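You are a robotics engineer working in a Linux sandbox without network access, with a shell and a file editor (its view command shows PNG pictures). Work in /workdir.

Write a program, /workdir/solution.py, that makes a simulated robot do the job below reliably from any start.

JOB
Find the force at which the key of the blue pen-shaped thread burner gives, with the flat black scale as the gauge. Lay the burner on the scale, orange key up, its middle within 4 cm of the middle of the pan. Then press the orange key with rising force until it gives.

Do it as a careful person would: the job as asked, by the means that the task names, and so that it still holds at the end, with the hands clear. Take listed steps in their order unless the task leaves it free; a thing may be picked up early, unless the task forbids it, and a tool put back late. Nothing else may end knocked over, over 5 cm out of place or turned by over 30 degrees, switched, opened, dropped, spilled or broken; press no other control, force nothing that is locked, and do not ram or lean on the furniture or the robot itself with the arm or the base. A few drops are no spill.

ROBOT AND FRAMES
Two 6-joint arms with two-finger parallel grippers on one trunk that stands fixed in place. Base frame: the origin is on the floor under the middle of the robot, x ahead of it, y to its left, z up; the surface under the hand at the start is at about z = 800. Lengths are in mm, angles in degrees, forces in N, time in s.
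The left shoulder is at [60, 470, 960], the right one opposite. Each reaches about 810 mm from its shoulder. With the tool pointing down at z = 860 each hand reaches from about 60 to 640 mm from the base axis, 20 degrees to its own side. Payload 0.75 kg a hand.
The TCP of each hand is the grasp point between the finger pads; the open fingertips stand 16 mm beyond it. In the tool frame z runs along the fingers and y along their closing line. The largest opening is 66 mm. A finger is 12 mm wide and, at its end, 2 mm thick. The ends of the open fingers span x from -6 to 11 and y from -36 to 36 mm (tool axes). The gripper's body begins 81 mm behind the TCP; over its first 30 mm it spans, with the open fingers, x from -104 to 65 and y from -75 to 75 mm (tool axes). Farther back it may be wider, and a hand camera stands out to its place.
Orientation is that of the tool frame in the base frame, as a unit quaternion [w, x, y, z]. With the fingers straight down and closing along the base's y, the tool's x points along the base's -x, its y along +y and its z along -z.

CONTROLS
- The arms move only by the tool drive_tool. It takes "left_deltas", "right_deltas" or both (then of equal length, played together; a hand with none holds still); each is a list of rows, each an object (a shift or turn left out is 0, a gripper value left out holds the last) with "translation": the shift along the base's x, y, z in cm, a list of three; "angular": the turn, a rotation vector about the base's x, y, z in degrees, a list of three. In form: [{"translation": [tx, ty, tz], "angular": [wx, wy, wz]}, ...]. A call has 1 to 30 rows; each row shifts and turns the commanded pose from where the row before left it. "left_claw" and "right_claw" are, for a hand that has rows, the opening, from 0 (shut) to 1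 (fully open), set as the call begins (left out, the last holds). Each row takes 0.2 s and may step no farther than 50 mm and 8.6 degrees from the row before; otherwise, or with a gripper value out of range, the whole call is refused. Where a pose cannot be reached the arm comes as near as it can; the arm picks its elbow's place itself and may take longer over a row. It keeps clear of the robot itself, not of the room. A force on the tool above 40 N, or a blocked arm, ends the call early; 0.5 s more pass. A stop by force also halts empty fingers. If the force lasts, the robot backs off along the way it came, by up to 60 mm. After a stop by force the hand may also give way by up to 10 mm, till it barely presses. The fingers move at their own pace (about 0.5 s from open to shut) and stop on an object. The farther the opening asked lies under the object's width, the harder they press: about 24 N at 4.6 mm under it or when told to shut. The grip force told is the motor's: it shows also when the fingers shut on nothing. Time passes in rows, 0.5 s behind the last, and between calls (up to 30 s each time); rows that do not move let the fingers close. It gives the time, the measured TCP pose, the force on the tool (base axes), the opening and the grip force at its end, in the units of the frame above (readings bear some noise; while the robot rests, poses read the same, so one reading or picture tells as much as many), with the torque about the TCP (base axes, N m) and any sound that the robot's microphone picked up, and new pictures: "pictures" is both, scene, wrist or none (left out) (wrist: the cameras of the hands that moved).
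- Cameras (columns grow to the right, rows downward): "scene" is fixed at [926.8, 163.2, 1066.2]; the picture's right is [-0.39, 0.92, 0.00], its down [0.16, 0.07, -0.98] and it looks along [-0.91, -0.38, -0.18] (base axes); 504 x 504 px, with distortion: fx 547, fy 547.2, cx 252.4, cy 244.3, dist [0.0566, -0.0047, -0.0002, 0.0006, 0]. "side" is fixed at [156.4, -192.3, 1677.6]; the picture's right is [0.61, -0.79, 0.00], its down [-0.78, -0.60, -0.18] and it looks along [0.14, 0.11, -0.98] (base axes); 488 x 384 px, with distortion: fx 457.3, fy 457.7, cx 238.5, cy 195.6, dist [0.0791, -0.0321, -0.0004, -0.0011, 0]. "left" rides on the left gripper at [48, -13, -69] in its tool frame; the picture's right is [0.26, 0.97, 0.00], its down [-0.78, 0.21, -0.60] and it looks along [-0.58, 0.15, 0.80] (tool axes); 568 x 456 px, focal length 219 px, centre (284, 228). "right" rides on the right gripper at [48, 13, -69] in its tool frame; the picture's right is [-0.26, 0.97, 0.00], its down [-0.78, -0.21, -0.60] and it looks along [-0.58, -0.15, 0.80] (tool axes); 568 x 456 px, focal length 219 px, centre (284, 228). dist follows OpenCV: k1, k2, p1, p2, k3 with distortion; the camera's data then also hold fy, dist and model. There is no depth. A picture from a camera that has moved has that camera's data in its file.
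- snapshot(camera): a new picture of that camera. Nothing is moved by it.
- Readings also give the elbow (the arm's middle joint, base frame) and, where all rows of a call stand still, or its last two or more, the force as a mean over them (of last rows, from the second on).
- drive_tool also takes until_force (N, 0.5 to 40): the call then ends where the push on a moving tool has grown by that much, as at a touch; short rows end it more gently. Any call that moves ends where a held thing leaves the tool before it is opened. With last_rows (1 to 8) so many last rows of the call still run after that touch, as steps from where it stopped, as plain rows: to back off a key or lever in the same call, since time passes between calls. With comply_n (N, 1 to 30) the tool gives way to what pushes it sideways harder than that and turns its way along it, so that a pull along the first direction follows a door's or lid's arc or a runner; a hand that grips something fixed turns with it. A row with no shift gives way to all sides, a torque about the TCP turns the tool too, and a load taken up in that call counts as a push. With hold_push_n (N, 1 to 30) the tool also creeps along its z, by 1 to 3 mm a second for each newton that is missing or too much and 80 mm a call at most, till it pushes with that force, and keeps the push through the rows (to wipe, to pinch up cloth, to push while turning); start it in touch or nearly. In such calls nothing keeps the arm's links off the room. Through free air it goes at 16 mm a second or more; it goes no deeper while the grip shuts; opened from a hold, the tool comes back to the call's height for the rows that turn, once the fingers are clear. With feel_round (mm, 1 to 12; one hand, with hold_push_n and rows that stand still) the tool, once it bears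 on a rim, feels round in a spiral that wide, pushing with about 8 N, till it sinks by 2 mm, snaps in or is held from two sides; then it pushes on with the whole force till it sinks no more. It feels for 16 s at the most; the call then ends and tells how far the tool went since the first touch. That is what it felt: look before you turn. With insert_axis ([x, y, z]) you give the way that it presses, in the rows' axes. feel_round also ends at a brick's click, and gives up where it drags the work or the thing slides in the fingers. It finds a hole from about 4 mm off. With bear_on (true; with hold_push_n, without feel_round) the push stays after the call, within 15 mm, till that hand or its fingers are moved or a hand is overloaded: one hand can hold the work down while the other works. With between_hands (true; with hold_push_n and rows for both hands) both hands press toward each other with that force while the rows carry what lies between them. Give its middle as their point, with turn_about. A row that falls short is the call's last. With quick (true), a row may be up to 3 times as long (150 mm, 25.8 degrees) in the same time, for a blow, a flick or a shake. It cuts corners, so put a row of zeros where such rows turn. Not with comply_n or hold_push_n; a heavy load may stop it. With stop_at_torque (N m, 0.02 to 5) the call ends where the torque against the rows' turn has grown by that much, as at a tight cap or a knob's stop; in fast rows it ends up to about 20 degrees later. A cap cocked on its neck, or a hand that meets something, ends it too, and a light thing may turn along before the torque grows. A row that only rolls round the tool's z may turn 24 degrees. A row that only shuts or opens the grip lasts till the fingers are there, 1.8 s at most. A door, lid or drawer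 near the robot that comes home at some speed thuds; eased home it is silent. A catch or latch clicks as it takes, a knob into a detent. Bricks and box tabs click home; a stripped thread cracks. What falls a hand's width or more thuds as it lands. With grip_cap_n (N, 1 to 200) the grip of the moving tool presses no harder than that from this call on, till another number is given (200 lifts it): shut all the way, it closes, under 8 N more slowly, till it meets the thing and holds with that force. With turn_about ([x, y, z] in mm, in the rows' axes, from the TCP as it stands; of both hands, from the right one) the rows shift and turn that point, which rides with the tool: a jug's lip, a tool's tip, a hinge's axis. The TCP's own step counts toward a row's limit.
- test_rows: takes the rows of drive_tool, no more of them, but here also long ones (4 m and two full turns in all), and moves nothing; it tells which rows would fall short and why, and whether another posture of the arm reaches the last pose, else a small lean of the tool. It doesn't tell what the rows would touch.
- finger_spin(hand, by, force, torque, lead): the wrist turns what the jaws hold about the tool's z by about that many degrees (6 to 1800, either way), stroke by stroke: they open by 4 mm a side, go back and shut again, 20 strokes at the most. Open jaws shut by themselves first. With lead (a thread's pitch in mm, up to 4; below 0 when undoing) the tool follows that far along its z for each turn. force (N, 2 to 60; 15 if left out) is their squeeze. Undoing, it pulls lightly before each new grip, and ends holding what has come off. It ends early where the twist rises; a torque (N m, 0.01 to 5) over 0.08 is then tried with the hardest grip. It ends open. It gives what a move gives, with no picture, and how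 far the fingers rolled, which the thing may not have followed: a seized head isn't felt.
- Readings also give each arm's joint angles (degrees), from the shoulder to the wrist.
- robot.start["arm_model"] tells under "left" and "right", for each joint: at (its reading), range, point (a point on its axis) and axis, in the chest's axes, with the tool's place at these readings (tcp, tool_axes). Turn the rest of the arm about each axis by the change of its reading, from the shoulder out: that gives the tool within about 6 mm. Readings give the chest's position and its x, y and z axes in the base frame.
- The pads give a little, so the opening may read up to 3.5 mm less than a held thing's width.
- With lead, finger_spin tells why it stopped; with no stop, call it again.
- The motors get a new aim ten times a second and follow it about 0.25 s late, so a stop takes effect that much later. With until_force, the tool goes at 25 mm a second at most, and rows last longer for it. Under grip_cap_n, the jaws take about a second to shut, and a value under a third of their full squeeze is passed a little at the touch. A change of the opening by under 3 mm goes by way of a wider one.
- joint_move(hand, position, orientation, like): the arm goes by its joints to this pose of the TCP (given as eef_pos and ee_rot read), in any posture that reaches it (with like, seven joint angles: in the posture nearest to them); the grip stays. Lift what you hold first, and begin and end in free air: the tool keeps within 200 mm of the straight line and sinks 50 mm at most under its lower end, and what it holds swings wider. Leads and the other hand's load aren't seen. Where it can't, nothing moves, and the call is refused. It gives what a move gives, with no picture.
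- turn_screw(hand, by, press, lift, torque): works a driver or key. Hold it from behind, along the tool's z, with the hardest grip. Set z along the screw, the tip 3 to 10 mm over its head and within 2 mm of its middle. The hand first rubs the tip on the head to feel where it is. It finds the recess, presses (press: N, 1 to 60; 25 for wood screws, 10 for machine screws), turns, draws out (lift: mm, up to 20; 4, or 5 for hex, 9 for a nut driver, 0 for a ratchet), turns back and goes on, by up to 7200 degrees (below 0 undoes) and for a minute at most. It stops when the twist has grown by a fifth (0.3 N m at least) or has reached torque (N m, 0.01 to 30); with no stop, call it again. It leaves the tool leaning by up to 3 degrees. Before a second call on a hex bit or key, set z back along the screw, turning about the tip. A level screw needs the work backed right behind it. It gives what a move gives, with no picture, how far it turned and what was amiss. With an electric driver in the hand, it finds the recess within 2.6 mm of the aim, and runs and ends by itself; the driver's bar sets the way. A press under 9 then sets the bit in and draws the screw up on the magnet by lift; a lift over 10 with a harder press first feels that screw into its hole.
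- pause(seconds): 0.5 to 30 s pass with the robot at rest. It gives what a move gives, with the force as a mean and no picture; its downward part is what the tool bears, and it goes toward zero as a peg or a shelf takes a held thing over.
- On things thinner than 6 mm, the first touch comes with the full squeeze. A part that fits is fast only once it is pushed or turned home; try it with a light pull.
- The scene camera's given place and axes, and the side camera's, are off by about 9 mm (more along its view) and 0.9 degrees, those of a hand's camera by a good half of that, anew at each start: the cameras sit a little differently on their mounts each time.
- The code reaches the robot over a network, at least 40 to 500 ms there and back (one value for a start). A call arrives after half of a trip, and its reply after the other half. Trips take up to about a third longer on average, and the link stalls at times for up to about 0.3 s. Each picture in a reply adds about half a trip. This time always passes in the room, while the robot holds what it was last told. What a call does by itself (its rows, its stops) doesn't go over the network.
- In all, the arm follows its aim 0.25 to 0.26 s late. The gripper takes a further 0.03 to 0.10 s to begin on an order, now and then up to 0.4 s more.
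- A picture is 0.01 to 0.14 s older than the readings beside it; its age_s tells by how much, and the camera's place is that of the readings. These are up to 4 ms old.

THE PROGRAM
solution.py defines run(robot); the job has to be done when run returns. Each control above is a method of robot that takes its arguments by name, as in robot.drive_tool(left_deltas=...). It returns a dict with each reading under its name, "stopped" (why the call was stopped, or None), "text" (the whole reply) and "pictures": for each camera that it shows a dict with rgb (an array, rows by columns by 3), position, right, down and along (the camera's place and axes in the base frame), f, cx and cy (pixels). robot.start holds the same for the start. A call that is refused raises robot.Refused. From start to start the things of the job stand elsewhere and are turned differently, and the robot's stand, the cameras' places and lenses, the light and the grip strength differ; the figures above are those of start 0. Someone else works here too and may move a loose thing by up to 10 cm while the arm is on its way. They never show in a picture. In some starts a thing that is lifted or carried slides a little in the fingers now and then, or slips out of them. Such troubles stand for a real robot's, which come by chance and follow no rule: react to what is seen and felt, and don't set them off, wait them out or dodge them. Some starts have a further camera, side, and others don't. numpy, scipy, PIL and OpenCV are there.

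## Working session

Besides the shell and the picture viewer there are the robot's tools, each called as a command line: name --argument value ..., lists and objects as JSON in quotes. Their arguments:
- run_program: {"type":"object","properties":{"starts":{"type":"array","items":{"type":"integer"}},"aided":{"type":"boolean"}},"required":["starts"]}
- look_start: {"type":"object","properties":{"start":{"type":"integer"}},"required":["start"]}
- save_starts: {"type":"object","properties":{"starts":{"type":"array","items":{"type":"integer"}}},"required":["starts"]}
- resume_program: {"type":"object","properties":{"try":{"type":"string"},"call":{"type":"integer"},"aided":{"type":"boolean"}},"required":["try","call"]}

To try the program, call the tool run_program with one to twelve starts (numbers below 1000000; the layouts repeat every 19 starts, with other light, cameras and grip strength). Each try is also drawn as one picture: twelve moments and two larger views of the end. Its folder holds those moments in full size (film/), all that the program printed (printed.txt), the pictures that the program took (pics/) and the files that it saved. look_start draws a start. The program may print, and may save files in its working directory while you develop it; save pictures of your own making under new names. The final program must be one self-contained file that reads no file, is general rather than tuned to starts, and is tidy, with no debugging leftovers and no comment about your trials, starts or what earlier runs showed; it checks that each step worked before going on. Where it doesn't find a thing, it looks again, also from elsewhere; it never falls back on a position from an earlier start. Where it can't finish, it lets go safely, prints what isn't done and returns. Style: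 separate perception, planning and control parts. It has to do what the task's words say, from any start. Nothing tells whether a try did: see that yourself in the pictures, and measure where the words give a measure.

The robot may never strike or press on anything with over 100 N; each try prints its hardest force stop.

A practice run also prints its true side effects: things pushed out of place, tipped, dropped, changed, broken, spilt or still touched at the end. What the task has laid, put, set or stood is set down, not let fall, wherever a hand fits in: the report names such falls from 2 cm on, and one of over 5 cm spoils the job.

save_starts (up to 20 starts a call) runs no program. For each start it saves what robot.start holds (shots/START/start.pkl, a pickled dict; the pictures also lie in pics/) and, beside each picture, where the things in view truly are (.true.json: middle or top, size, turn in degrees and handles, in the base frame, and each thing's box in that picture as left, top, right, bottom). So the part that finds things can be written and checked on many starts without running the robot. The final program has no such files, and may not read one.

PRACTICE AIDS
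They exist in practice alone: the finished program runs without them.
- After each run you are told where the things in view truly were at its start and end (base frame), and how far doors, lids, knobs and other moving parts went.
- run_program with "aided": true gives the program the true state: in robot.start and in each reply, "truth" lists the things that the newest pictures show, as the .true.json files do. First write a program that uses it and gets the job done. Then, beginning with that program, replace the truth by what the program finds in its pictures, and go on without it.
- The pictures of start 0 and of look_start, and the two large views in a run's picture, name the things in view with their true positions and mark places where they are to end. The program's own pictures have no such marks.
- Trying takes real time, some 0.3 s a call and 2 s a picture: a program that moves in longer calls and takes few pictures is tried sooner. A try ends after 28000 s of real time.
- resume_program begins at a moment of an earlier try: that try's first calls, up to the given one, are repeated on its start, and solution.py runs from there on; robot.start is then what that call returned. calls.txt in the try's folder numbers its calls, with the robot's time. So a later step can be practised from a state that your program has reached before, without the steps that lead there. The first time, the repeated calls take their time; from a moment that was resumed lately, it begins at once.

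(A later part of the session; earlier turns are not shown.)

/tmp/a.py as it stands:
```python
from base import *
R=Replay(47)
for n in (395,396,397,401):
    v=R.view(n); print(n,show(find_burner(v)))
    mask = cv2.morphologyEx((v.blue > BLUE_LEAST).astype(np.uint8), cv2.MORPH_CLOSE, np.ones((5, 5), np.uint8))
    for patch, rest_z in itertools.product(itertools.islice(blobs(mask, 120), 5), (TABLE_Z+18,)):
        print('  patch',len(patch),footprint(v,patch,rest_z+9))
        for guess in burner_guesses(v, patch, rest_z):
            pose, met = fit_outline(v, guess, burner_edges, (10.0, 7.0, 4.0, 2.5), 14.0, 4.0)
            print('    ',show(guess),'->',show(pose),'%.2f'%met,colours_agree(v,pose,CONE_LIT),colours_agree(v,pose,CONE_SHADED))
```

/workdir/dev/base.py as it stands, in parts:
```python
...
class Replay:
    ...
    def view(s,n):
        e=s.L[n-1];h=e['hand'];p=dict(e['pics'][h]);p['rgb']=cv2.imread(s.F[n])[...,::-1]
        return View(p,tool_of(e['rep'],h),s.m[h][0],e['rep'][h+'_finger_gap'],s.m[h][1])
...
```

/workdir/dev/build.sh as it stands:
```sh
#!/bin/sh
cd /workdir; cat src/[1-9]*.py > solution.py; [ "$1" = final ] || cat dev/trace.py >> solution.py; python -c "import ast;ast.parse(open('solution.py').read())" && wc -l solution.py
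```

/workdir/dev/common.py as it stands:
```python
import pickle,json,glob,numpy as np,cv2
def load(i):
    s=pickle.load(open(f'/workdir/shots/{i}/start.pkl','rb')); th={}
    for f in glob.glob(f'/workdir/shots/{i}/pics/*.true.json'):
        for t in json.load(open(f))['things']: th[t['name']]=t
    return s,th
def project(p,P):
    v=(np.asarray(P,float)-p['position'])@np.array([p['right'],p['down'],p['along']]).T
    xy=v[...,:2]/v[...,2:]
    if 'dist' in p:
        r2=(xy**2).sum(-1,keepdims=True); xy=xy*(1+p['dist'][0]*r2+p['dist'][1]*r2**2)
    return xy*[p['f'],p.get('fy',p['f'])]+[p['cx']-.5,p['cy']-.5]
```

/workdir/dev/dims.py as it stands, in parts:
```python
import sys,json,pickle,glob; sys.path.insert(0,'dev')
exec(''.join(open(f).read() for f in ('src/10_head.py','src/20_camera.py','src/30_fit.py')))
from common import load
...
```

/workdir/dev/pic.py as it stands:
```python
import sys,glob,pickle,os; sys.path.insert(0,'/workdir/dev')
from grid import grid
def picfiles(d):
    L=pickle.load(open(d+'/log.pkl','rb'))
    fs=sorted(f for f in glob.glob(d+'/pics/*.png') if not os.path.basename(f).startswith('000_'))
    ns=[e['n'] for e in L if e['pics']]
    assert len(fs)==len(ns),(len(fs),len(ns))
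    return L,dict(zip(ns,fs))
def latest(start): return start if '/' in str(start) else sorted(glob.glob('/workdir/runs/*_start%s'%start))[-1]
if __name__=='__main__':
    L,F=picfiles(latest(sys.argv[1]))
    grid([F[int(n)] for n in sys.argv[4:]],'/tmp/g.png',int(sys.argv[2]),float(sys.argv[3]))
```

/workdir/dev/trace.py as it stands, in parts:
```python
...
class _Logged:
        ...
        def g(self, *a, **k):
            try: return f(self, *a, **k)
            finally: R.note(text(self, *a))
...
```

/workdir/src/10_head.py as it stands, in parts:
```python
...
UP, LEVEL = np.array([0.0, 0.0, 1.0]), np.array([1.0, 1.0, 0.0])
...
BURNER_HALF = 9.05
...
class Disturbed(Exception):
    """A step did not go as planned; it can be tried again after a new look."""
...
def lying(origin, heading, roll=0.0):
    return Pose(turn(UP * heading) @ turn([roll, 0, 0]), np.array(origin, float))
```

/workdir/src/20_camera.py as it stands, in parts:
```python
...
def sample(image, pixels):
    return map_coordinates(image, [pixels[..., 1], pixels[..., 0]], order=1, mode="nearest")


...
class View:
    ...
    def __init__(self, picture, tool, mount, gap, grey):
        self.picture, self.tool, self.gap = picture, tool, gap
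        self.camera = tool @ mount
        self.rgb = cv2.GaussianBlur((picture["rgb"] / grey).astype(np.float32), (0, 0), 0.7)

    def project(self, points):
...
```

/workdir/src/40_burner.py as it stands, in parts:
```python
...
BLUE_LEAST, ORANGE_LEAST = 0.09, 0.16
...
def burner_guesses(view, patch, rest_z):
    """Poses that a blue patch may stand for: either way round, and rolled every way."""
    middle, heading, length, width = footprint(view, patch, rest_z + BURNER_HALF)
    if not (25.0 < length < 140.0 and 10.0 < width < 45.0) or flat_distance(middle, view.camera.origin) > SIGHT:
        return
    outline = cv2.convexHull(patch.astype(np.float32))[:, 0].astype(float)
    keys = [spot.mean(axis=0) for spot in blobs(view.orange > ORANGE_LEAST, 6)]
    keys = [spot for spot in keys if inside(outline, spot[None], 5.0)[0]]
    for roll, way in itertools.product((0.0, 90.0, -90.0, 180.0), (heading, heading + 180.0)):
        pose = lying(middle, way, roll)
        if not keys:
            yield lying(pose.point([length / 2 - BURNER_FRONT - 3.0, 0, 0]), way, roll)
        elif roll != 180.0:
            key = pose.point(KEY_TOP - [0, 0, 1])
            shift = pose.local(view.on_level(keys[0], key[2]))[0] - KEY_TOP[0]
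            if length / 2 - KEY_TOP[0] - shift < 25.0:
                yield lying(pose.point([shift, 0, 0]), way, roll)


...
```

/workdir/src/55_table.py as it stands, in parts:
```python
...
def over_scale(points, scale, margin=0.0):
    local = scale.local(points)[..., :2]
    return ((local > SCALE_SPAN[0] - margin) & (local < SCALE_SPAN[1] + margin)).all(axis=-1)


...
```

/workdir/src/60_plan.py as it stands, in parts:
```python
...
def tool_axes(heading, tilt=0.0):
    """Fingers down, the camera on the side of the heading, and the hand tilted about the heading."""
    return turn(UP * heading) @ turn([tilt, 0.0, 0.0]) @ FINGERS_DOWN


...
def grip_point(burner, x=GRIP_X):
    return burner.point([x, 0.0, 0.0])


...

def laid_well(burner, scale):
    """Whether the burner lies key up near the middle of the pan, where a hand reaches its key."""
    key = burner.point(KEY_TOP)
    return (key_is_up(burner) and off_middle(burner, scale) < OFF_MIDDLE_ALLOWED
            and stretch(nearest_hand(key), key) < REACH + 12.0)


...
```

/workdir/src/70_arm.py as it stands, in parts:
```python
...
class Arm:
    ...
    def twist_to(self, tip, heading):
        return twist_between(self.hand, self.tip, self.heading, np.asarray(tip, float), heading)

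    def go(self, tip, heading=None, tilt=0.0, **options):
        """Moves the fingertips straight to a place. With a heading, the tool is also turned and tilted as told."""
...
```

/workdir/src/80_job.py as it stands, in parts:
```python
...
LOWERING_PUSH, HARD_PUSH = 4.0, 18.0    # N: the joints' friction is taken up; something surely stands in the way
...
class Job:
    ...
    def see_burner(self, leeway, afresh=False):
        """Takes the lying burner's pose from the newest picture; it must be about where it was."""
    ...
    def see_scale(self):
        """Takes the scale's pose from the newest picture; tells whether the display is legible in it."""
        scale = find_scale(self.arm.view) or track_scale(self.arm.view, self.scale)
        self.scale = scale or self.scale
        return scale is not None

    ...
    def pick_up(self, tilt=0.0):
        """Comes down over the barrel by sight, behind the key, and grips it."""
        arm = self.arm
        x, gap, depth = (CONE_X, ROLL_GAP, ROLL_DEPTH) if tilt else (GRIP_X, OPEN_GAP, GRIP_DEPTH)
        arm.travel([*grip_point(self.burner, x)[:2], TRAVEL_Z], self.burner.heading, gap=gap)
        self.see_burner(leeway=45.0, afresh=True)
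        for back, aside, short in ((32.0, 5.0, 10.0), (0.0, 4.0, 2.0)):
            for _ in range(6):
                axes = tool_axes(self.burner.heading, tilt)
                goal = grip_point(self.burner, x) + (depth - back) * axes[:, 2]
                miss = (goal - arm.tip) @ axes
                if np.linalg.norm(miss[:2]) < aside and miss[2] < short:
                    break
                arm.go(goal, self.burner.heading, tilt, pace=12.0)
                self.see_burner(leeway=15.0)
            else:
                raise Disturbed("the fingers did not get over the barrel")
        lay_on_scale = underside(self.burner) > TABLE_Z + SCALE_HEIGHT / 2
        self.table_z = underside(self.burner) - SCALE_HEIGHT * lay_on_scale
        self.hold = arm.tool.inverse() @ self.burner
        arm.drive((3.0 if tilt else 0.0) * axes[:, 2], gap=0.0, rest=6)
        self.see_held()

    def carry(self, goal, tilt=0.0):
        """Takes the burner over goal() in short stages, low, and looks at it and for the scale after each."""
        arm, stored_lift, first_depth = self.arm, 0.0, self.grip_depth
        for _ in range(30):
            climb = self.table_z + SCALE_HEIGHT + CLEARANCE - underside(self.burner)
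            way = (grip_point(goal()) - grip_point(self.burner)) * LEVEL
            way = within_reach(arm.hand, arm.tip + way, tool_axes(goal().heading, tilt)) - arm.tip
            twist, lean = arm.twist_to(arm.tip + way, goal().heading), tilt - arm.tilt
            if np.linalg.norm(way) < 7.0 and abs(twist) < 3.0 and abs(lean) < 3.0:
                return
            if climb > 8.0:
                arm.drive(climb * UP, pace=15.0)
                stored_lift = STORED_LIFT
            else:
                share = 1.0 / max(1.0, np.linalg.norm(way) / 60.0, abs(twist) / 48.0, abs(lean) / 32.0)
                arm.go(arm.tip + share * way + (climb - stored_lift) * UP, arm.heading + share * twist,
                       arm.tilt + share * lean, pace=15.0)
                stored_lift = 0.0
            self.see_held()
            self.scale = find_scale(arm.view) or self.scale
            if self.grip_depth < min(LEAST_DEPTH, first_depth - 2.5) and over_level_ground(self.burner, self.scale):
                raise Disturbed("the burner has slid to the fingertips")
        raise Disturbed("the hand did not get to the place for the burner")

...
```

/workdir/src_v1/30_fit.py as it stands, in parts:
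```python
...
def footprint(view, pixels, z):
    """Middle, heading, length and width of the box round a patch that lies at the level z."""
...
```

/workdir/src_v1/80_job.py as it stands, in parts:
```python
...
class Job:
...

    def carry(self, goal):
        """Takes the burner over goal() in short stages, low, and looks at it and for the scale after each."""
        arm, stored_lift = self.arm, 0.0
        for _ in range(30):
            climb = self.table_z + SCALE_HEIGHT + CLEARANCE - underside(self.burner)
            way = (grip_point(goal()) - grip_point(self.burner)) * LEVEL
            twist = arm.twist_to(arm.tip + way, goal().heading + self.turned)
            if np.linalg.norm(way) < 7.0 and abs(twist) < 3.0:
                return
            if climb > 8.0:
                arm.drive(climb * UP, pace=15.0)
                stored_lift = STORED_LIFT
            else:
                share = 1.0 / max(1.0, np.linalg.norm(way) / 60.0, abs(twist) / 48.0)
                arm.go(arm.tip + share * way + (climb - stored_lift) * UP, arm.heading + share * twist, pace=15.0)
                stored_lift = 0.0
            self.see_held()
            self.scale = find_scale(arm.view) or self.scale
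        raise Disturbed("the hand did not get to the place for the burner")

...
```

View /tmp/g.png

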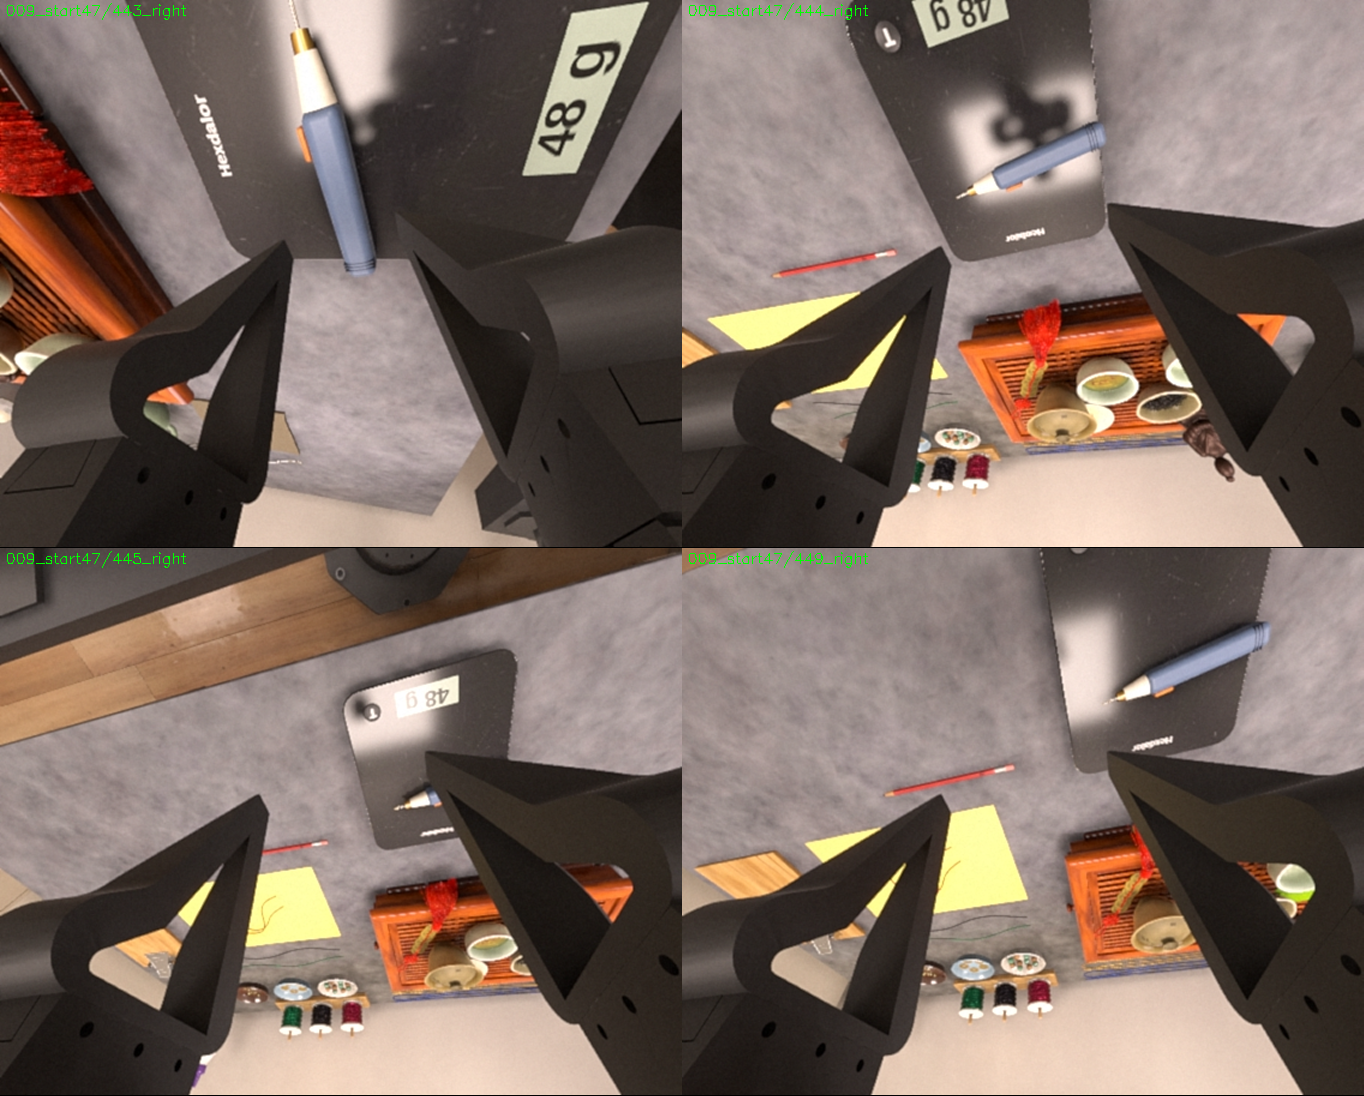

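```bash
cd /workdir && cp /tmp/a.py dev/a5.py && python dev/a5.py
```

```text
395 None
  patch 4740 (array([413.5, -99.2, 827. ]), 99.49178791046143, 121.26258850097656, 21.677236557006836)
396 None
  patch 2023 (array([ 414.4, -103.7,  827. ]), 100.39906120300293, 117.48209381103516, 21.49764060974121)
  patch 267 (array([1019.3, -154.6,  827. ]), 93.3158631324768, 210.75213623046875, 35.076080322265625)
  patch 122 (array([1018.5,   21.3,  827. ]), 89.50315856933594, 79.05580139160156, 30.386783599853516)
397 None
  patch 264 (array([ 310.3, -155. ,  827. ]), 87.63092041015625, 26.22092056274414, 21.22087287902832)
     [ 309.5 -173.6  827. ] h88 p0 r0 -> [ 299.3 -149.2  866.9] h90 p0 r1 0.28 False False
     [ 311.1 -136.4  827. ] h-92 p0 r0 -> [ 300.2 -140.   863.5] h-90 p-0 r-3 0.25 False False
     [ 309.5 -173.6  827. ] h88 p0 r90 -> [ 299.3 -149.2  866.9] h90 p0 r91 0.31 False False
     [ 311.1 -136.4  827. ] h-92 p0 r90 -> [ 302.6 -139.1  854.6] h-88 p-0 r87 0.20 False False
     [ 309.5 -173.6  827. ] h88 p0 r-90 -> [ 302.5 -168.2  853.3] h85 p1 r-89 0.16 False False
     [ 311.1 -136.4  827. ] h-92 p0 r-90 -> [ 300.2 -140.4  863.4] h-90 p-0 r-93 0.28 False False
     [ 309.5 -173.6  827. ] h88 p0 r180 -> [ 299.3 -149.2  866.9] h90 p0 r-179 0.33 False False
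     [ 311.1 -136.4  827. ] h-92 p0 r180 -> [ 300.2 -140.4  863.4] h-90 p-0 r177 0.29 False False
  patch 168 (array([1022.3, -190.2,  827. ]), 95.25030565261841, 164.40174865722656, 29.893539428710938)
  patch 161 (array([ 944.8, -528. ,  827. ]), 58.66376876831055, 92.37671661376953, 82.4227523803711)
  patch 128 (array([1110.4, -594.3,  827. ]), 157.69989776611328, 135.45643615722656, 36.72218322753906)
401 None
  patch 2337 (array([ 416.9, -102.7,  827. ]), 99.61693382263184, 115.14647674560547, 22.966140747070312)
  patch 244 (array([ 930.6, -518.4,  827. ]), 71.8010482788086, 95.74678039550781, 89.60281372070312)
  patch 215 (array([1018.9, -187.8,  827. ]), 91.11879527568817, 163.47650146484375, 34.127986907958984)
  patch 171 (array([1087.8, -581.9,  827. ]), 159.22534942626953, 125.59151458740234, 42.36735153198242)
```

```bash
cd /workdir && cat > dev/a6.py <<'E'
from base import *
R=Replay(47)
ims=[]
for n in (395,396,401):
    v=R.view(n)
    print(R.m['right'][1])
    b=np.clip(v.blue*700,0,255).astype(np.uint8); o=np.clip(v.orange*500,0,255).astype(np.uint8)
    m=((v.blue>BLUE_LEAST)*255).astype(np.uint8)
    ims.append(np.hstack([cv2.cvtColor(b,8),np.dstack([m,0*m,((v.orange>ORANGE_LEAST)*255).astype(np.uint8)]),np.clip(v.rgb[...,::-1],0,255).astype(np.uint8)])[:280])
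cv2.imwrite('/tmp/g.png',np.vstack(ims))
E
python dev/a6.py
```

```text
[1.1 1.  0.9]
[1.1 1.  0.9]
[1.1 1.  0.9]
```

View /tmp/g.png

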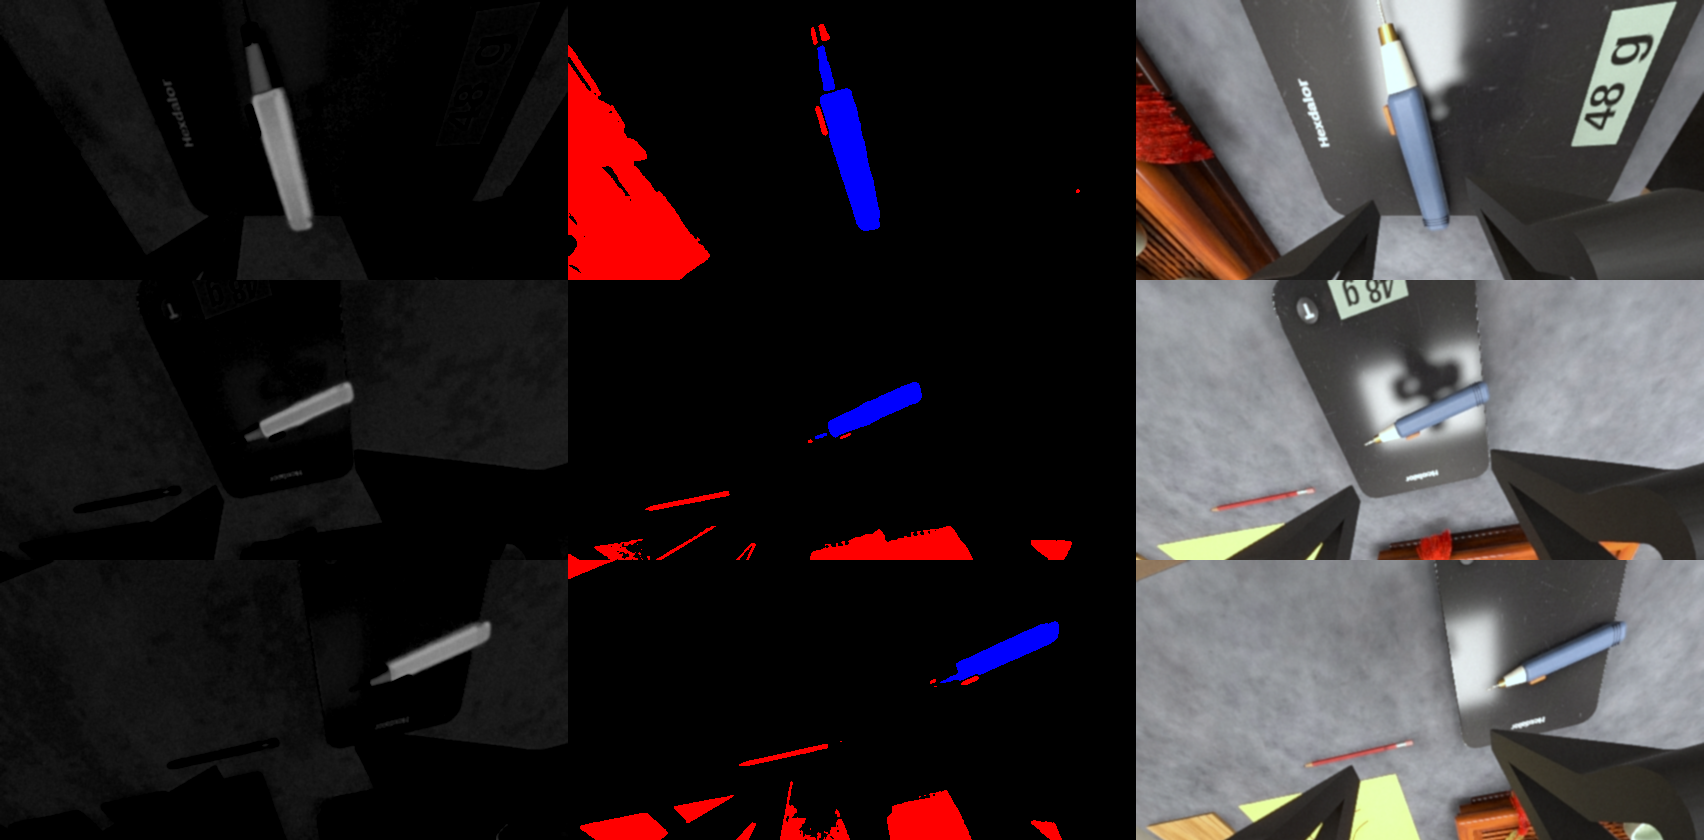

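```bash
cd /workdir && python - <<'E'
import re
def sub(f,a,b):
    s=open(f).read(); assert s.count(a)==1,(f,a,s.count(a)); open(f,'w').write(s.replace(a,b))
sub('src/20_camera.py','''        self.rgb = cv2.GaussianBlur((picture["rgb"] / grey).astype(np.float32), (0, 0), 0.7)
''','''        balanced = np.minimum(picture["rgb"] / grey, 255.0 / grey.max())    # glare stays white
        self.rgb = cv2.GaussianBlur(balanced.astype(np.float32), (0, 0), 0.7)
''')
sub('src/40_burner.py','''    middle, heading, length, width = footprint(view, patch, rest_z + BURNER_HALF)
    if not (25.0''','''    blue = sample(view.blue, patch)
    patch = patch[blue > 0.5 * np.median(blue)]
    middle, heading, length, width = footprint(view, patch, rest_z + BURNER_HALF)
    if not (25.0''')
E
python dev/a5.py | grep -v '^   \|patch'; cat dev/t1.py; ls shots | tr '\n' ' '
```

```text
395 [ 415.1 -112.   828.8] h-82 p2 r-86
396 [ 416.1 -115.   826.5] h-81 p2 r-83
397 None
401 [ 416.8 -119.5  835.5] h-83 p6 r-86
exec(open('dev/base.py').read())
rng=eval(sys.argv[1]); DD=[]
for i in rng:
    s,th=load(i); b=th['thread burner']; sc=th['tea scale pan']
    for h in HANDS:
        v=start_view(s,h); t=time.time(); p=find_burner(v); t1=time.time(); q=find_scale(v); t2=time.time()
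        tb=lying(b['centre'],b['yaw']); vis=v.shows(v.project(tb.point([[-60,0,0],[0,0,0],[15,0,12],[40,0,0]]))).astype(int)
        ts=lying(np.array(sc['top'])-[104,0,0],0); vs=v.shows(v.project(ts.point([[-12,30,0],[12,30,0],[-12,-30,0],[12,-30,0]]))).astype(int)
        print(i,h[0],v.tool.origin.round(),vis,None if p is None else ((p.origin-b['centre']).round(),round(wrap(p.heading-b['yaw'])),round(p.roll)),'%.1f'%(t1-t),'|',vs,None if q is None else ((q.point(PAN_MIDDLE)-sc['top']).round(),round(q.heading),read_display(v,q)),'%.1f'%(t2-t1))
0 1 10 11 12 13 14 15 16 17 18 2 3 4 5 6 7 8 9 
```

```bash
cd /workdir && python - <<'E'
def sub(f,a,b):
    s=open(f).read(); assert s.count(a)==1,(f,a,s.count(a)); open(f,'w').write(s.replace(a,b))
sub('src/60_plan.py','''def laid_well(burner, scale):''','''def sidestep(burner, scale, gap):
    """The shift of the open hand that lets a finger down between the scale and a burner that lies close beside it."""
    across = lying(UP, burner.heading).axes[:, 1]
    blocked = [over_scale(grip_point(burner) + side * (gap / 2 + 14.0) * across, scale) for side in (-1, 1)]
    beside = not over_scale(grip_point(burner), scale, -12.0)
    return beside * (int(blocked[0]) - int(blocked[1])) * (gap / 2 - BURNER_HALF - 2.5) * across


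def laid_well(burner, scale):''')
J='src/80_job.py'
sub(J,'''        self.see_burner(leeway=45.0, afresh=True)
''','''        self.see_burner(leeway=45.0, afresh=True)
        self.see_scale()
        shift = 0.0 if tilt else sidestep(self.burner, self.scale, gap)
''')
sub(J,'''                goal = grip_point(self.burner, x) + (depth - back) * axes[:, 2]
''','''                goal = grip_point(self.burner, x) + shift + (depth - back) * axes[:, 2]
''')
sub(J,'''                    break
                arm.go(goal,''','''                    break
                if arm.push > HARD_PUSH:
                    raise Disturbed("a finger has come down on something")
                arm.go(goal,''')
sub(J,'def carry(self, goal, tilt=0.0):','def carry(self, goal):')
sub(J,'tool_axes(goal().heading, tilt)) - arm.tip','tool_axes(goal().heading)) - arm.tip')
sub(J,'''            twist, lean = arm.twist_to(arm.tip + way, goal().heading), tilt - arm.tilt
            if np.linalg.norm(way) < 7.0 and abs(twist) < 3.0 and abs(lean) < 3.0:''','''            twist = arm.twist_to(arm.tip + way, goal().heading)
            if np.linalg.norm(way) < 7.0 and abs(twist) < 3.0:''')
sub(J,'''abs(twist) / 48.0, abs(lean) / 32.0)
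                arm.go(arm.tip + share * way + (climb - stored_lift) * UP, arm.heading + share * twist,
                       arm.tilt + share * lean, pace=15.0)''','''abs(twist) / 48.0)
                arm.go(arm.tip + share * way + (climb - stored_lift) * UP, arm.heading + share * twist, pace=15.0)''')
E
dev/build.sh; python dev/t1.py 'range(19)' | cut -c1-170
```

```text
1346 solution.py
0 l [352.  35. 968.] [0 1 0 0] None 0.3 | [1 1 0 1] None 0.1
0 r [ 379. -340. 1090.] [0 1 1 1] (array([-3., -9.,  7.]), 1, -1) 0.0 | [0 0 0 0] None 0.0
1 l [339. 103. 998.] [1 1 1 1] (array([-9.,  4.,  4.]), -1, 0) 0.0 | [1 1 1 1] (array([-5.,  2.,  2.]), -1, 0) 0.0
1 r [ 322. -147. 1050.] [1 1 1 1] (array([  1., -19.,  -3.]), 2, -1) 0.0 | [1 1 1 1] (array([ -6., -20., -12.]), 2, 0) 0.1
2 l [286. -47. 967.] [0 0 0 0] None 0.0 | [1 1 1 1] (array([-7., -2.,  5.]), -1, 0) 0.1
2 r [ 323. -348. 1092.] [1 1 1 1] (array([22.,  6., -4.]), -2, -4) 0.0 | [0 0 0 0] None 0.0
3 l [287. -34. 967.] [0 0 0 0] None 0.0 | [1 1 1 1] (array([ 2., 11.,  2.]), -1, 0) 0.0
3 r [ 325. -385. 1019.] [1 1 1 0] (array([ 2.,  5., 11.]), 2, 2) 0.0 | [0 0 0 0] None 0.0
4 l [326. 139. 997.] [1 0 0 0] None 0.3 | [1 1 1 1] (array([-5., -8.,  5.]), -1, 0) 0.0
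4 r [ 266. -115. 1078.] [1 1 1 1] (array([ 6., 14.,  5.]), 1, -1) 0.0 | [1 1 1 1] None 0.0
5 l [ 284.   59. 1066.] [1 1 1 1] (array([ 2.,  2., -1.]), 3, -3) 0.0 | [1 1 1 1] (array([-5.,  3.,  4.]), 3, 0) 0.0
5 r [ 311. -169. 1065.] [1 1 1 1] (array([-9.,  9.,  8.]), -1, 0) 0.0 | [0 0 0 0] None 0.0
6 l [354. -10. 966.] [0 0 0 0] None 0.0 | [0 1 0 0] None 0.0
6 r [ 400. -424. 1014.] [0 0 0 0] None 0.0 | [0 0 0 0] None 0.0
7 l [ 313.  166. 1079.] [1 1 1 1] (array([-12., -12.,  -8.]), -1, -2) 0.0 | [1 1 1 1] (array([-13.,  -6.,   3.]), -1, 0) 0.0
7 r [341. -94. 969.] [1 1 1 1] (array([-4., -3., -1.]), 0, -2) 0.0 | [0 0 0 0] None 0.0
8 l [ 341.   97. 1044.] [1 1 1 1] (array([ 2., -8.,  4.]), -1, 0) 0.0 | [1 1 0 1] (array([ 5., -7.,  1.]), -1, 0) 0.0
8 r [ 362. -210. 1045.] [1 1 1 1] (array([ -0., -16.,  -2.]), -1, -1) 0.1 | [0 0 0 0] None 0.0
9 l [288. -33. 967.] [0 0 0 0] None 0.0 | [1 1 1 1] (array([-4., -2.,  7.]), 3, 0) 0.0
9 r [ 291. -355.  996.] [0 1 1 1] (array([ 1., -6.,  2.]), -1, 1) 0.0 | [1 1 1 1] (array([ 6., -9., -3.]), -2, 0) 0.0
10 l [354. -11. 970.] [0 0 0 0] None 0.0 | [0 1 0 1] (array([14.,  6., -1.]), 1, 0) 0.0
10 r [ 397. -449. 1006.] [0 0 0 0] None 0.0 | [0 0 0 0] None 0.0
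11 l [349.  61. 968.] [0 0 0 0] (array([ 12.,  27., -13.]), 1, -8) 0.0 | [1 1 1 1] (array([ 4., 25., -0.]), 2, 0) 0.1
11 r [ 398. -369. 1022.] [1 0 0 0] None 0.3 | [0 0 0 0] None 0.0
12 l [352.  44. 996.] [1 0 0 0] None 0.3 | [1 1 1 1] (array([ 4., 11., 10.]), 2, 0) 0.0
12 r [ 294. -198. 1098.] [1 1 1 1] (array([-2., 12.,  5.]), -3, -4) 0.0 | [1 1 1 1] (array([11.,  2., 13.]), -3, 0) 0.0
13 l [ 282.   68. 1066.] [1 1 1 1] (array([-11.,  -6.,   6.]), -2, 1) 0.0 | [1 1 1 1] (array([ -1., -10.,  11.]), -2, 0) 0.1
13 r [ 352. -226.  997.] [1 1 1 0] None 0.1 | [0 0 0 0] None 0.0
14 l [350.  51. 968.] [0 0 0 0] None 0.0 | [1 1 0 1] None 0.1
14 r [ 379. -285. 1011.] [0 0 0 0] None 0.0 | [0 0 0 0] None 0.0
15 l [ 332.  125. 1018.] [0 1 1 1] (array([  2., -14.,  27.]), 3, 2) 0.0 | [1 1 1 1] (array([-22., -17.,   2.]), 5, 0) 0.1
15 r [ 328. -132.  999.] [1 1 1 1] (array([ 4., -7., -2.]), -1, -2) 0.0 | [0 0 0 0] None 0.0
16 l [ 346.   78. 1008.] [0 1 1 1] (array([-19.,  23.,  -2.]), -5, 8) 0.0 | [0 1 0 1] None 0.0
16 r [ 304. -183. 1098.] [1 1 1 1] (array([12., -9.,  2.]), 0, 1) 0.0 | [0 1 0 1] (array([ 14., -11.,  -4.]), -1, 0) 0.0
17 l [386. 161. 970.] [0 0 0 0] None 0.0 | [0 0 0 0] None 0.0
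17 r [ 363. -207. 1019.] [1 1 1 1] (array([-0., -4., -2.]), 2, -1) 0.0 | [0 0 0 0] None 0.0
18 l [287. -46. 970.] [1 1 1 1] (array([-4., 21., -6.]), -2, -1) 0.0 | [1 1 1 1] (array([ 1., 19.,  8.]), -2, 0) 0.0
18 r [ 281. -345. 1038.] [1 1 1 1] (array([5., 3., 3.]), -3, 0) 0.0 | [0 0 0 0] None 0.0
```

run_program --starts '[57,58,59,60,61,62,63,64,65,66,67,68]'

```text
start 57: the program ran to its end; ended at 119 s after 93 calls; force stops 0; side effects: none; picture: runs/012_start57/film.png
truly, at the start (base frame, mm): thread burner middle [331.0, -183.0, 809.0], turned -29.0 degrees; tea scale pan top [368.0, 52.0, 818.0], turned -90.0 degrees; thread burner key middle [344.0, -190.0, 821.0], slid to -0.0 (shut 0.0, open 2.0); tea scale middle [350.0, 52.0, 809.0], turned -90.0 degrees; tea scale tare button middle [264.0, -3.0, 819.0], slid to -0.0 (shut 0.0, open 2.0); filigree pendant middle [542.0, -426.0, 801.0], turned -52.0 degrees; pencil middle [430.0, -188.0, 804.0], turned -90.0 degrees; first tassel lock tip middle [535.0, -61.0, 841.0], turned to 1.1 degrees (shut -80.0, open 80.0); second tassel lock tip middle [537.0, -69.0, 843.0], turned to 0.1 degrees (shut -80.0, open 80.0); third tassel lock tip middle [536.0, -76.0, 842.0], turned to 0.1 degrees (shut -80.0, open 80.0); yellow paper sheet middle [585.0, -420.0, 800.0], its own corners [[480.0, -272.0, 801.0], [480.0, -569.0, 800.0], [690.0, -569.0, 800.0], [690.0, -272.0, 800.0]], 100% lying open; fourth tassel lock tip middle [539.0, -84.0, 842.0], turned to 0.0 degrees (shut -80.0, open 80.0); tea cup middle [610.0, 95.0, 866.0], turned -90.0 degrees; fifth tassel lock tip middle [538.0, -91.0, 840.0], turned to 0.0 degrees (shut -80.0, open 80.0); burgundy satin cord middle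 [592.0, -428.0, 802.0]; first tassel lock middle [569.0, -73.0, 857.0], turned to -0.1 degrees (shut -80.0, open 80.0)
truly, at the end (base frame, mm): thread burner middle [351.0, 36.0, 827.0], turned 78.0 degrees; tea scale pan top [368.0, 52.0, 818.0], turned -90.0 degrees; thread burner key middle [354.0, 50.0, 839.0], slid to -0.0 (shut 0.0, open 2.0); pencil middle [430.0, -188.0, 804.0], turned -90.0 degrees; filigree pendant middle [542.0, -426.0, 801.0], turned -52.0 degrees; tea cloth middle [563.0, 382.0, 803.0], its own corners [[485.0, 471.0, 804.0], [479.0, 304.0, 803.0], [637.0, 296.0, 803.0], [642.0, 463.0, 803.0]], 100% lying open; craft drawer middle [417.0, -400.0, 694.0], slid to 0.0 (shut 0.0, open 320.0); tea drawer middle [418.0, 400.0, 694.0], slid to 0.0 (shut 0.0, open 320.0); yellow paper sheet middle [585.0, -420.0, 800.0], its own corners [[480.0, -272.0, 801.0], [480.0, -569.0, 800.0], [690.0, -569.0, 800.0], [690.0, -272.0, 800.0]], 100% lying open; burgundy satin cord middle [592.0, -428.0, 802.0]; tea spoon middle [560.0, 530.0, 807.0], turned -4.0 degrees; tea scale middle [350.0, 52.0, 809.0], turned -90.0 degrees; fifth tassel lock tip middle [538.0, -91.0, 840.0], turned to 0.0 degrees (shut -80.0, open 80.0); fourth tassel lock tip middle [539.0, -84.0, 842.0], turned to 0.0 degrees (shut -80.0, open 80.0); third tassel lock tip middle [536.0, -76.0, 842.0], turned to 0.1 degrees (shut -80.0, open 80.0); tea scale tare button middle [264.0, -3.0, 819.0], slid to -0.0 (shut 0.0, open 2.0)
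truly, parts that move: thread burner key slides from 0 (shut) to 2 (open) mm: -0 at the start, -0 to 1.9 on the way, -0 at the end; tea scale tare button slides from 0 (shut) to 2 (open) mm: -0 at the start, -0 to -0 on the way, -0 at the end; first tassel lock tip turns from -80 (shut) to 80 (open) degrees: 1.1 at the start, 1.1 to 1.1 on the way, 1.1 at the end; second tassel lock tip turns from -80 (shut) to 80 (open) degrees: 0.1 at the start, 0.1 to 0.1 on the way, 0.1 at the end; third tassel lock tip turns from -80 (shut) to 80 (open) degrees: 0.1 at the start, 0.1 to 0.1 on the way, 0.1 at the end; fourth tassel lock tip turns from -80 (shut) to 80 (open) degrees: 0 at the start, 0 to 0 on the way, 0 at the end; fifth tassel lock tip turns from -80 (shut) to 80 (open) degrees: 0 at the start, 0 to 0 on the way, 0 at the end; first tassel lock turns from -80 (shut) to 80 (open) degrees: -0.1 at the start, -0.1 to -0.1 on the way, -0.1 at the end
Looking again, as the burner does not lie as it did.
The key gives at about 1.39 N: between 139 g and 145 g on the scale, on top of the burner's own 48 g.

start 58: the program ran to its end; ended at 146 s after 104 calls; force stops 0; side effects: none; picture: runs/012_start58/film.png
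truly, at the start (base frame, mm): thread burner middle [396.0, -77.0, 809.0], turned -58.0 degrees; tea scale pan top [415.0, 100.0, 818.0], turned -90.0 degrees; thread burner key middle [403.0, -90.0, 821.0], slid to -0.0 (shut 0.0, open 2.0); tea scale tare button middle [311.0, 45.0, 819.0], slid to -0.0 (shut 0.0, open 2.0); tea scale middle [397.0, 100.0, 809.0], turned -90.0 degrees; pencil middle [477.0, -140.0, 804.0], turned -90.0 degrees; third tassel lock tip middle [536.0, -76.0, 842.0], turned to 0.1 degrees (shut -80.0, open 80.0); fifth tassel lock tip middle [538.0, -91.0, 840.0], turned to 0.0 degrees (shut -80.0, open 80.0); fourth tassel lock tip middle [539.0, -84.0, 842.0], turned to 0.0 degrees (shut -80.0, open 80.0); second tassel lock tip middle [537.0, -69.0, 843.0], turned to 0.1 degrees (shut -80.0, open 80.0); first tassel lock tip middle [535.0, -61.0, 841.0], turned to 1.1 degrees (shut -80.0, open 80.0); fifth tassel lock middle [568.0, -91.0, 857.0], turned to -0.1 degrees (shut -80.0, open 80.0); fourth tassel lock middle [568.0, -87.0, 858.0], turned to -0.1 degrees (shut -80.0, open 80.0); third tassel lock middle [568.0, -82.0, 858.0], turned to -0.1 degrees (shut -80.0, open 80.0); second tassel lock middle [569.0, -78.0, 858.0], turned to -0.1 degrees (shut -80.0, open 80.0); first tassel lock middle [569.0, -73.0, 857.0], turned to -0.1 degrees (shut -80.0, open 80.0)
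truly, at the end (base frame, mm): thread burner middle [413.0, 96.0, 827.0], turned -89.0 degrees; tea scale pan top [415.0, 100.0, 818.0], turned -90.0 degrees; thread burner key middle [413.0, 81.0, 839.0], slid to -0.0 (shut 0.0, open 2.0); filigree pendant middle [542.0, -426.0, 801.0], turned -52.0 degrees; tea cloth middle [563.0, 382.0, 803.0], its own corners [[485.0, 471.0, 804.0], [479.0, 304.0, 803.0], [637.0, 296.0, 803.0], [642.0, 463.0, 803.0]], 100% lying open; yellow paper sheet middle [585.0, -420.0, 800.0], its own corners [[480.0, -272.0, 801.0], [480.0, -569.0, 800.0], [690.0, -569.0, 800.0], [690.0, -272.0, 800.0]], 100% lying open; tea scale middle [397.0, 100.0, 809.0], turned -90.0 degrees; burgundy satin cord middle [592.0, -428.0, 802.0]; pencil middle [477.0, -140.0, 804.0], turned -90.0 degrees; tea spoon middle [560.0, 530.0, 807.0], turned -4.0 degrees; tea scale tare button middle [311.0, 45.0, 819.0], slid to -0.0 (shut 0.0, open 2.0); fifth tassel lock tip middle [538.0, -91.0, 840.0], turned to 0.0 degrees (shut -80.0, open 80.0); fourth tassel lock tip middle [539.0, -84.0, 842.0], turned to 0.0 degrees (shut -80.0, open 80.0); third tassel lock tip middle [536.0, -76.0, 842.0], turned to 0.1 degrees (shut -80.0, open 80.0); fifth tassel lock middle [568.0, -91.0, 857.0], turned to -0.1 degrees (shut -80.0, open 80.0); second tassel lock tip middle [537.0, -69.0, 843.0], turned to 0.1 degrees (shut -80.0, open 80.0)
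truly, parts that move: thread burner key slides from 0 (shut) to 2 (open) mm: -0 at the start, -0 to 1.9 on the way, -0 at the end; tea scale tare button slides from 0 (shut) to 2 (open) mm: -0 at the start, -0 to -0 on the way, -0 at the end; third tassel lock tip turns from -80 (shut) to 80 (open) degrees: 0.1 at the start, 0.1 to 0.1 on the way, 0.1 at the end; fifth tassel lock tip turns from -80 (shut) to 80 (open) degrees: 0 at the start, 0 to 0 on the way, 0 at the end; fourth tassel lock tip turns from -80 (shut) to 80 (open) degrees: 0 at the start, 0 to 0 on the way, 0 at the end; second tassel lock tip turns from -80 (shut) to 80 (open) degrees: 0.1 at the start, 0.1 to 0.1 on the way, 0.1 at the end; first tassel lock tip turns from -80 (shut) to 80 (open) degrees: 1.1 at the start, 1.1 to 1.1 on the way, 1.1 at the end; fifth tassel lock turns from -80 (shut) to 80 (open) degrees: -0.1 at the start, -0.1 to -0.1 on the way, -0.1 at the end
The key gives at about 1.39 N: between 139 g and 145 g on the scale, on top of the burner's own 48 g.

start 59: the program ran to its end; ended at 246 s after 169 calls; force stops 0; side effects: none; picture: runs/012_start59/film.png
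truly, at the start (base frame, mm): thread burner middle [259.0, -354.0, 809.0], turned 177.0 degrees; tea scale pan top [368.0, -37.0, 818.0], turned -90.0 degrees; thread burner key middle [245.0, -353.0, 821.0], slid to -0.0 (shut 0.0, open 2.0); tea cloth middle [563.0, 382.0, 803.0], its own corners [[485.0, 471.0, 804.0], [479.0, 304.0, 803.0], [637.0, 296.0, 803.0], [642.0, 463.0, 803.0]], 100% lying open; tea spoon middle [560.0, 530.0, 807.0], turned -4.0 degrees; pencil middle [430.0, -277.0, 804.0], turned -90.0 degrees; tea drawer middle [418.0, 400.0, 694.0], slid to 0.0 (shut 0.0, open 320.0); pendant bead middle [533.0, -414.0, 805.0], turned to -0.6 degrees (shut -80.0, open 80.0); tea scale tare button middle [264.0, -92.0, 819.0], slid to -0.0 (shut 0.0, open 2.0); craft drawer middle [417.0, -400.0, 694.0], slid to 0.0 (shut 0.0, open 320.0); filigree pendant middle [542.0, -426.0, 801.0], turned -52.0 degrees; tea pitcher middle [713.0, 343.0, 837.0], turned 145.0 degrees; yellow paper sheet middle [585.0, -420.0, 800.0], its own corners [[480.0, -272.0, 801.0], [480.0, -569.0, 800.0], [690.0, -569.0, 800.0], [690.0, -272.0, 800.0]], 100% lying open; burgundy satin cord middle [592.0, -428.0, 802.0]; tea scale middle [350.0, -37.0, 809.0], turned -90.0 degrees; fifth tassel lock tip middle [538.0, -91.0, 840.0], turned to 0.0 degrees (shut -80.0, open 80.0)
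truly, at the end (base frame, mm): thread burner middle [391.0, -47.0, 827.0], turned -137.0 degrees; tea scale pan top [368.0, -37.0, 818.0], turned -90.0 degrees; thread burner key middle [380.0, -56.0, 839.0], slid to -0.0 (shut 0.0, open 2.0); pencil middle [430.0, -277.0, 804.0], turned -90.0 degrees; pendant bead middle [533.0, -414.0, 805.0], turned to -0.6 degrees (shut -80.0, open 80.0); filigree pendant middle [542.0, -426.0, 801.0], turned -52.0 degrees; tea drawer middle [418.0, 400.0, 694.0], slid to 0.0 (shut 0.0, open 320.0); tea cloth middle [563.0, 382.0, 803.0], its own corners [[485.0, 471.0, 804.0], [479.0, 304.0, 803.0], [637.0, 296.0, 803.0], [642.0, 463.0, 803.0]], 100% lying open; craft drawer middle [417.0, -400.0, 694.0], slid to 0.0 (shut 0.0, open 320.0); tea scale tare button middle [264.0, -92.0, 819.0], slid to -0.0 (shut 0.0, open 2.0); yellow paper sheet middle [585.0, -420.0, 800.0], its own corners [[480.0, -272.0, 801.0], [480.0, -569.0, 800.0], [690.0, -569.0, 800.0], [690.0, -272.0, 800.0]], 100% lying open; burgundy satin cord middle [592.0, -428.0, 802.0]; tea spoon middle [560.0, 530.0, 807.0], turned -4.0 degrees; tea scale middle [350.0, -37.0, 809.0], turned -90.0 degrees; fifth tassel lock tip middle [538.0, -91.0, 840.0], turned to 0.0 degrees (shut -80.0, open 80.0); fourth tassel lock tip middle [539.0, -84.0, 842.0], turned to 0.0 degrees (shut -80.0, open 80.0)
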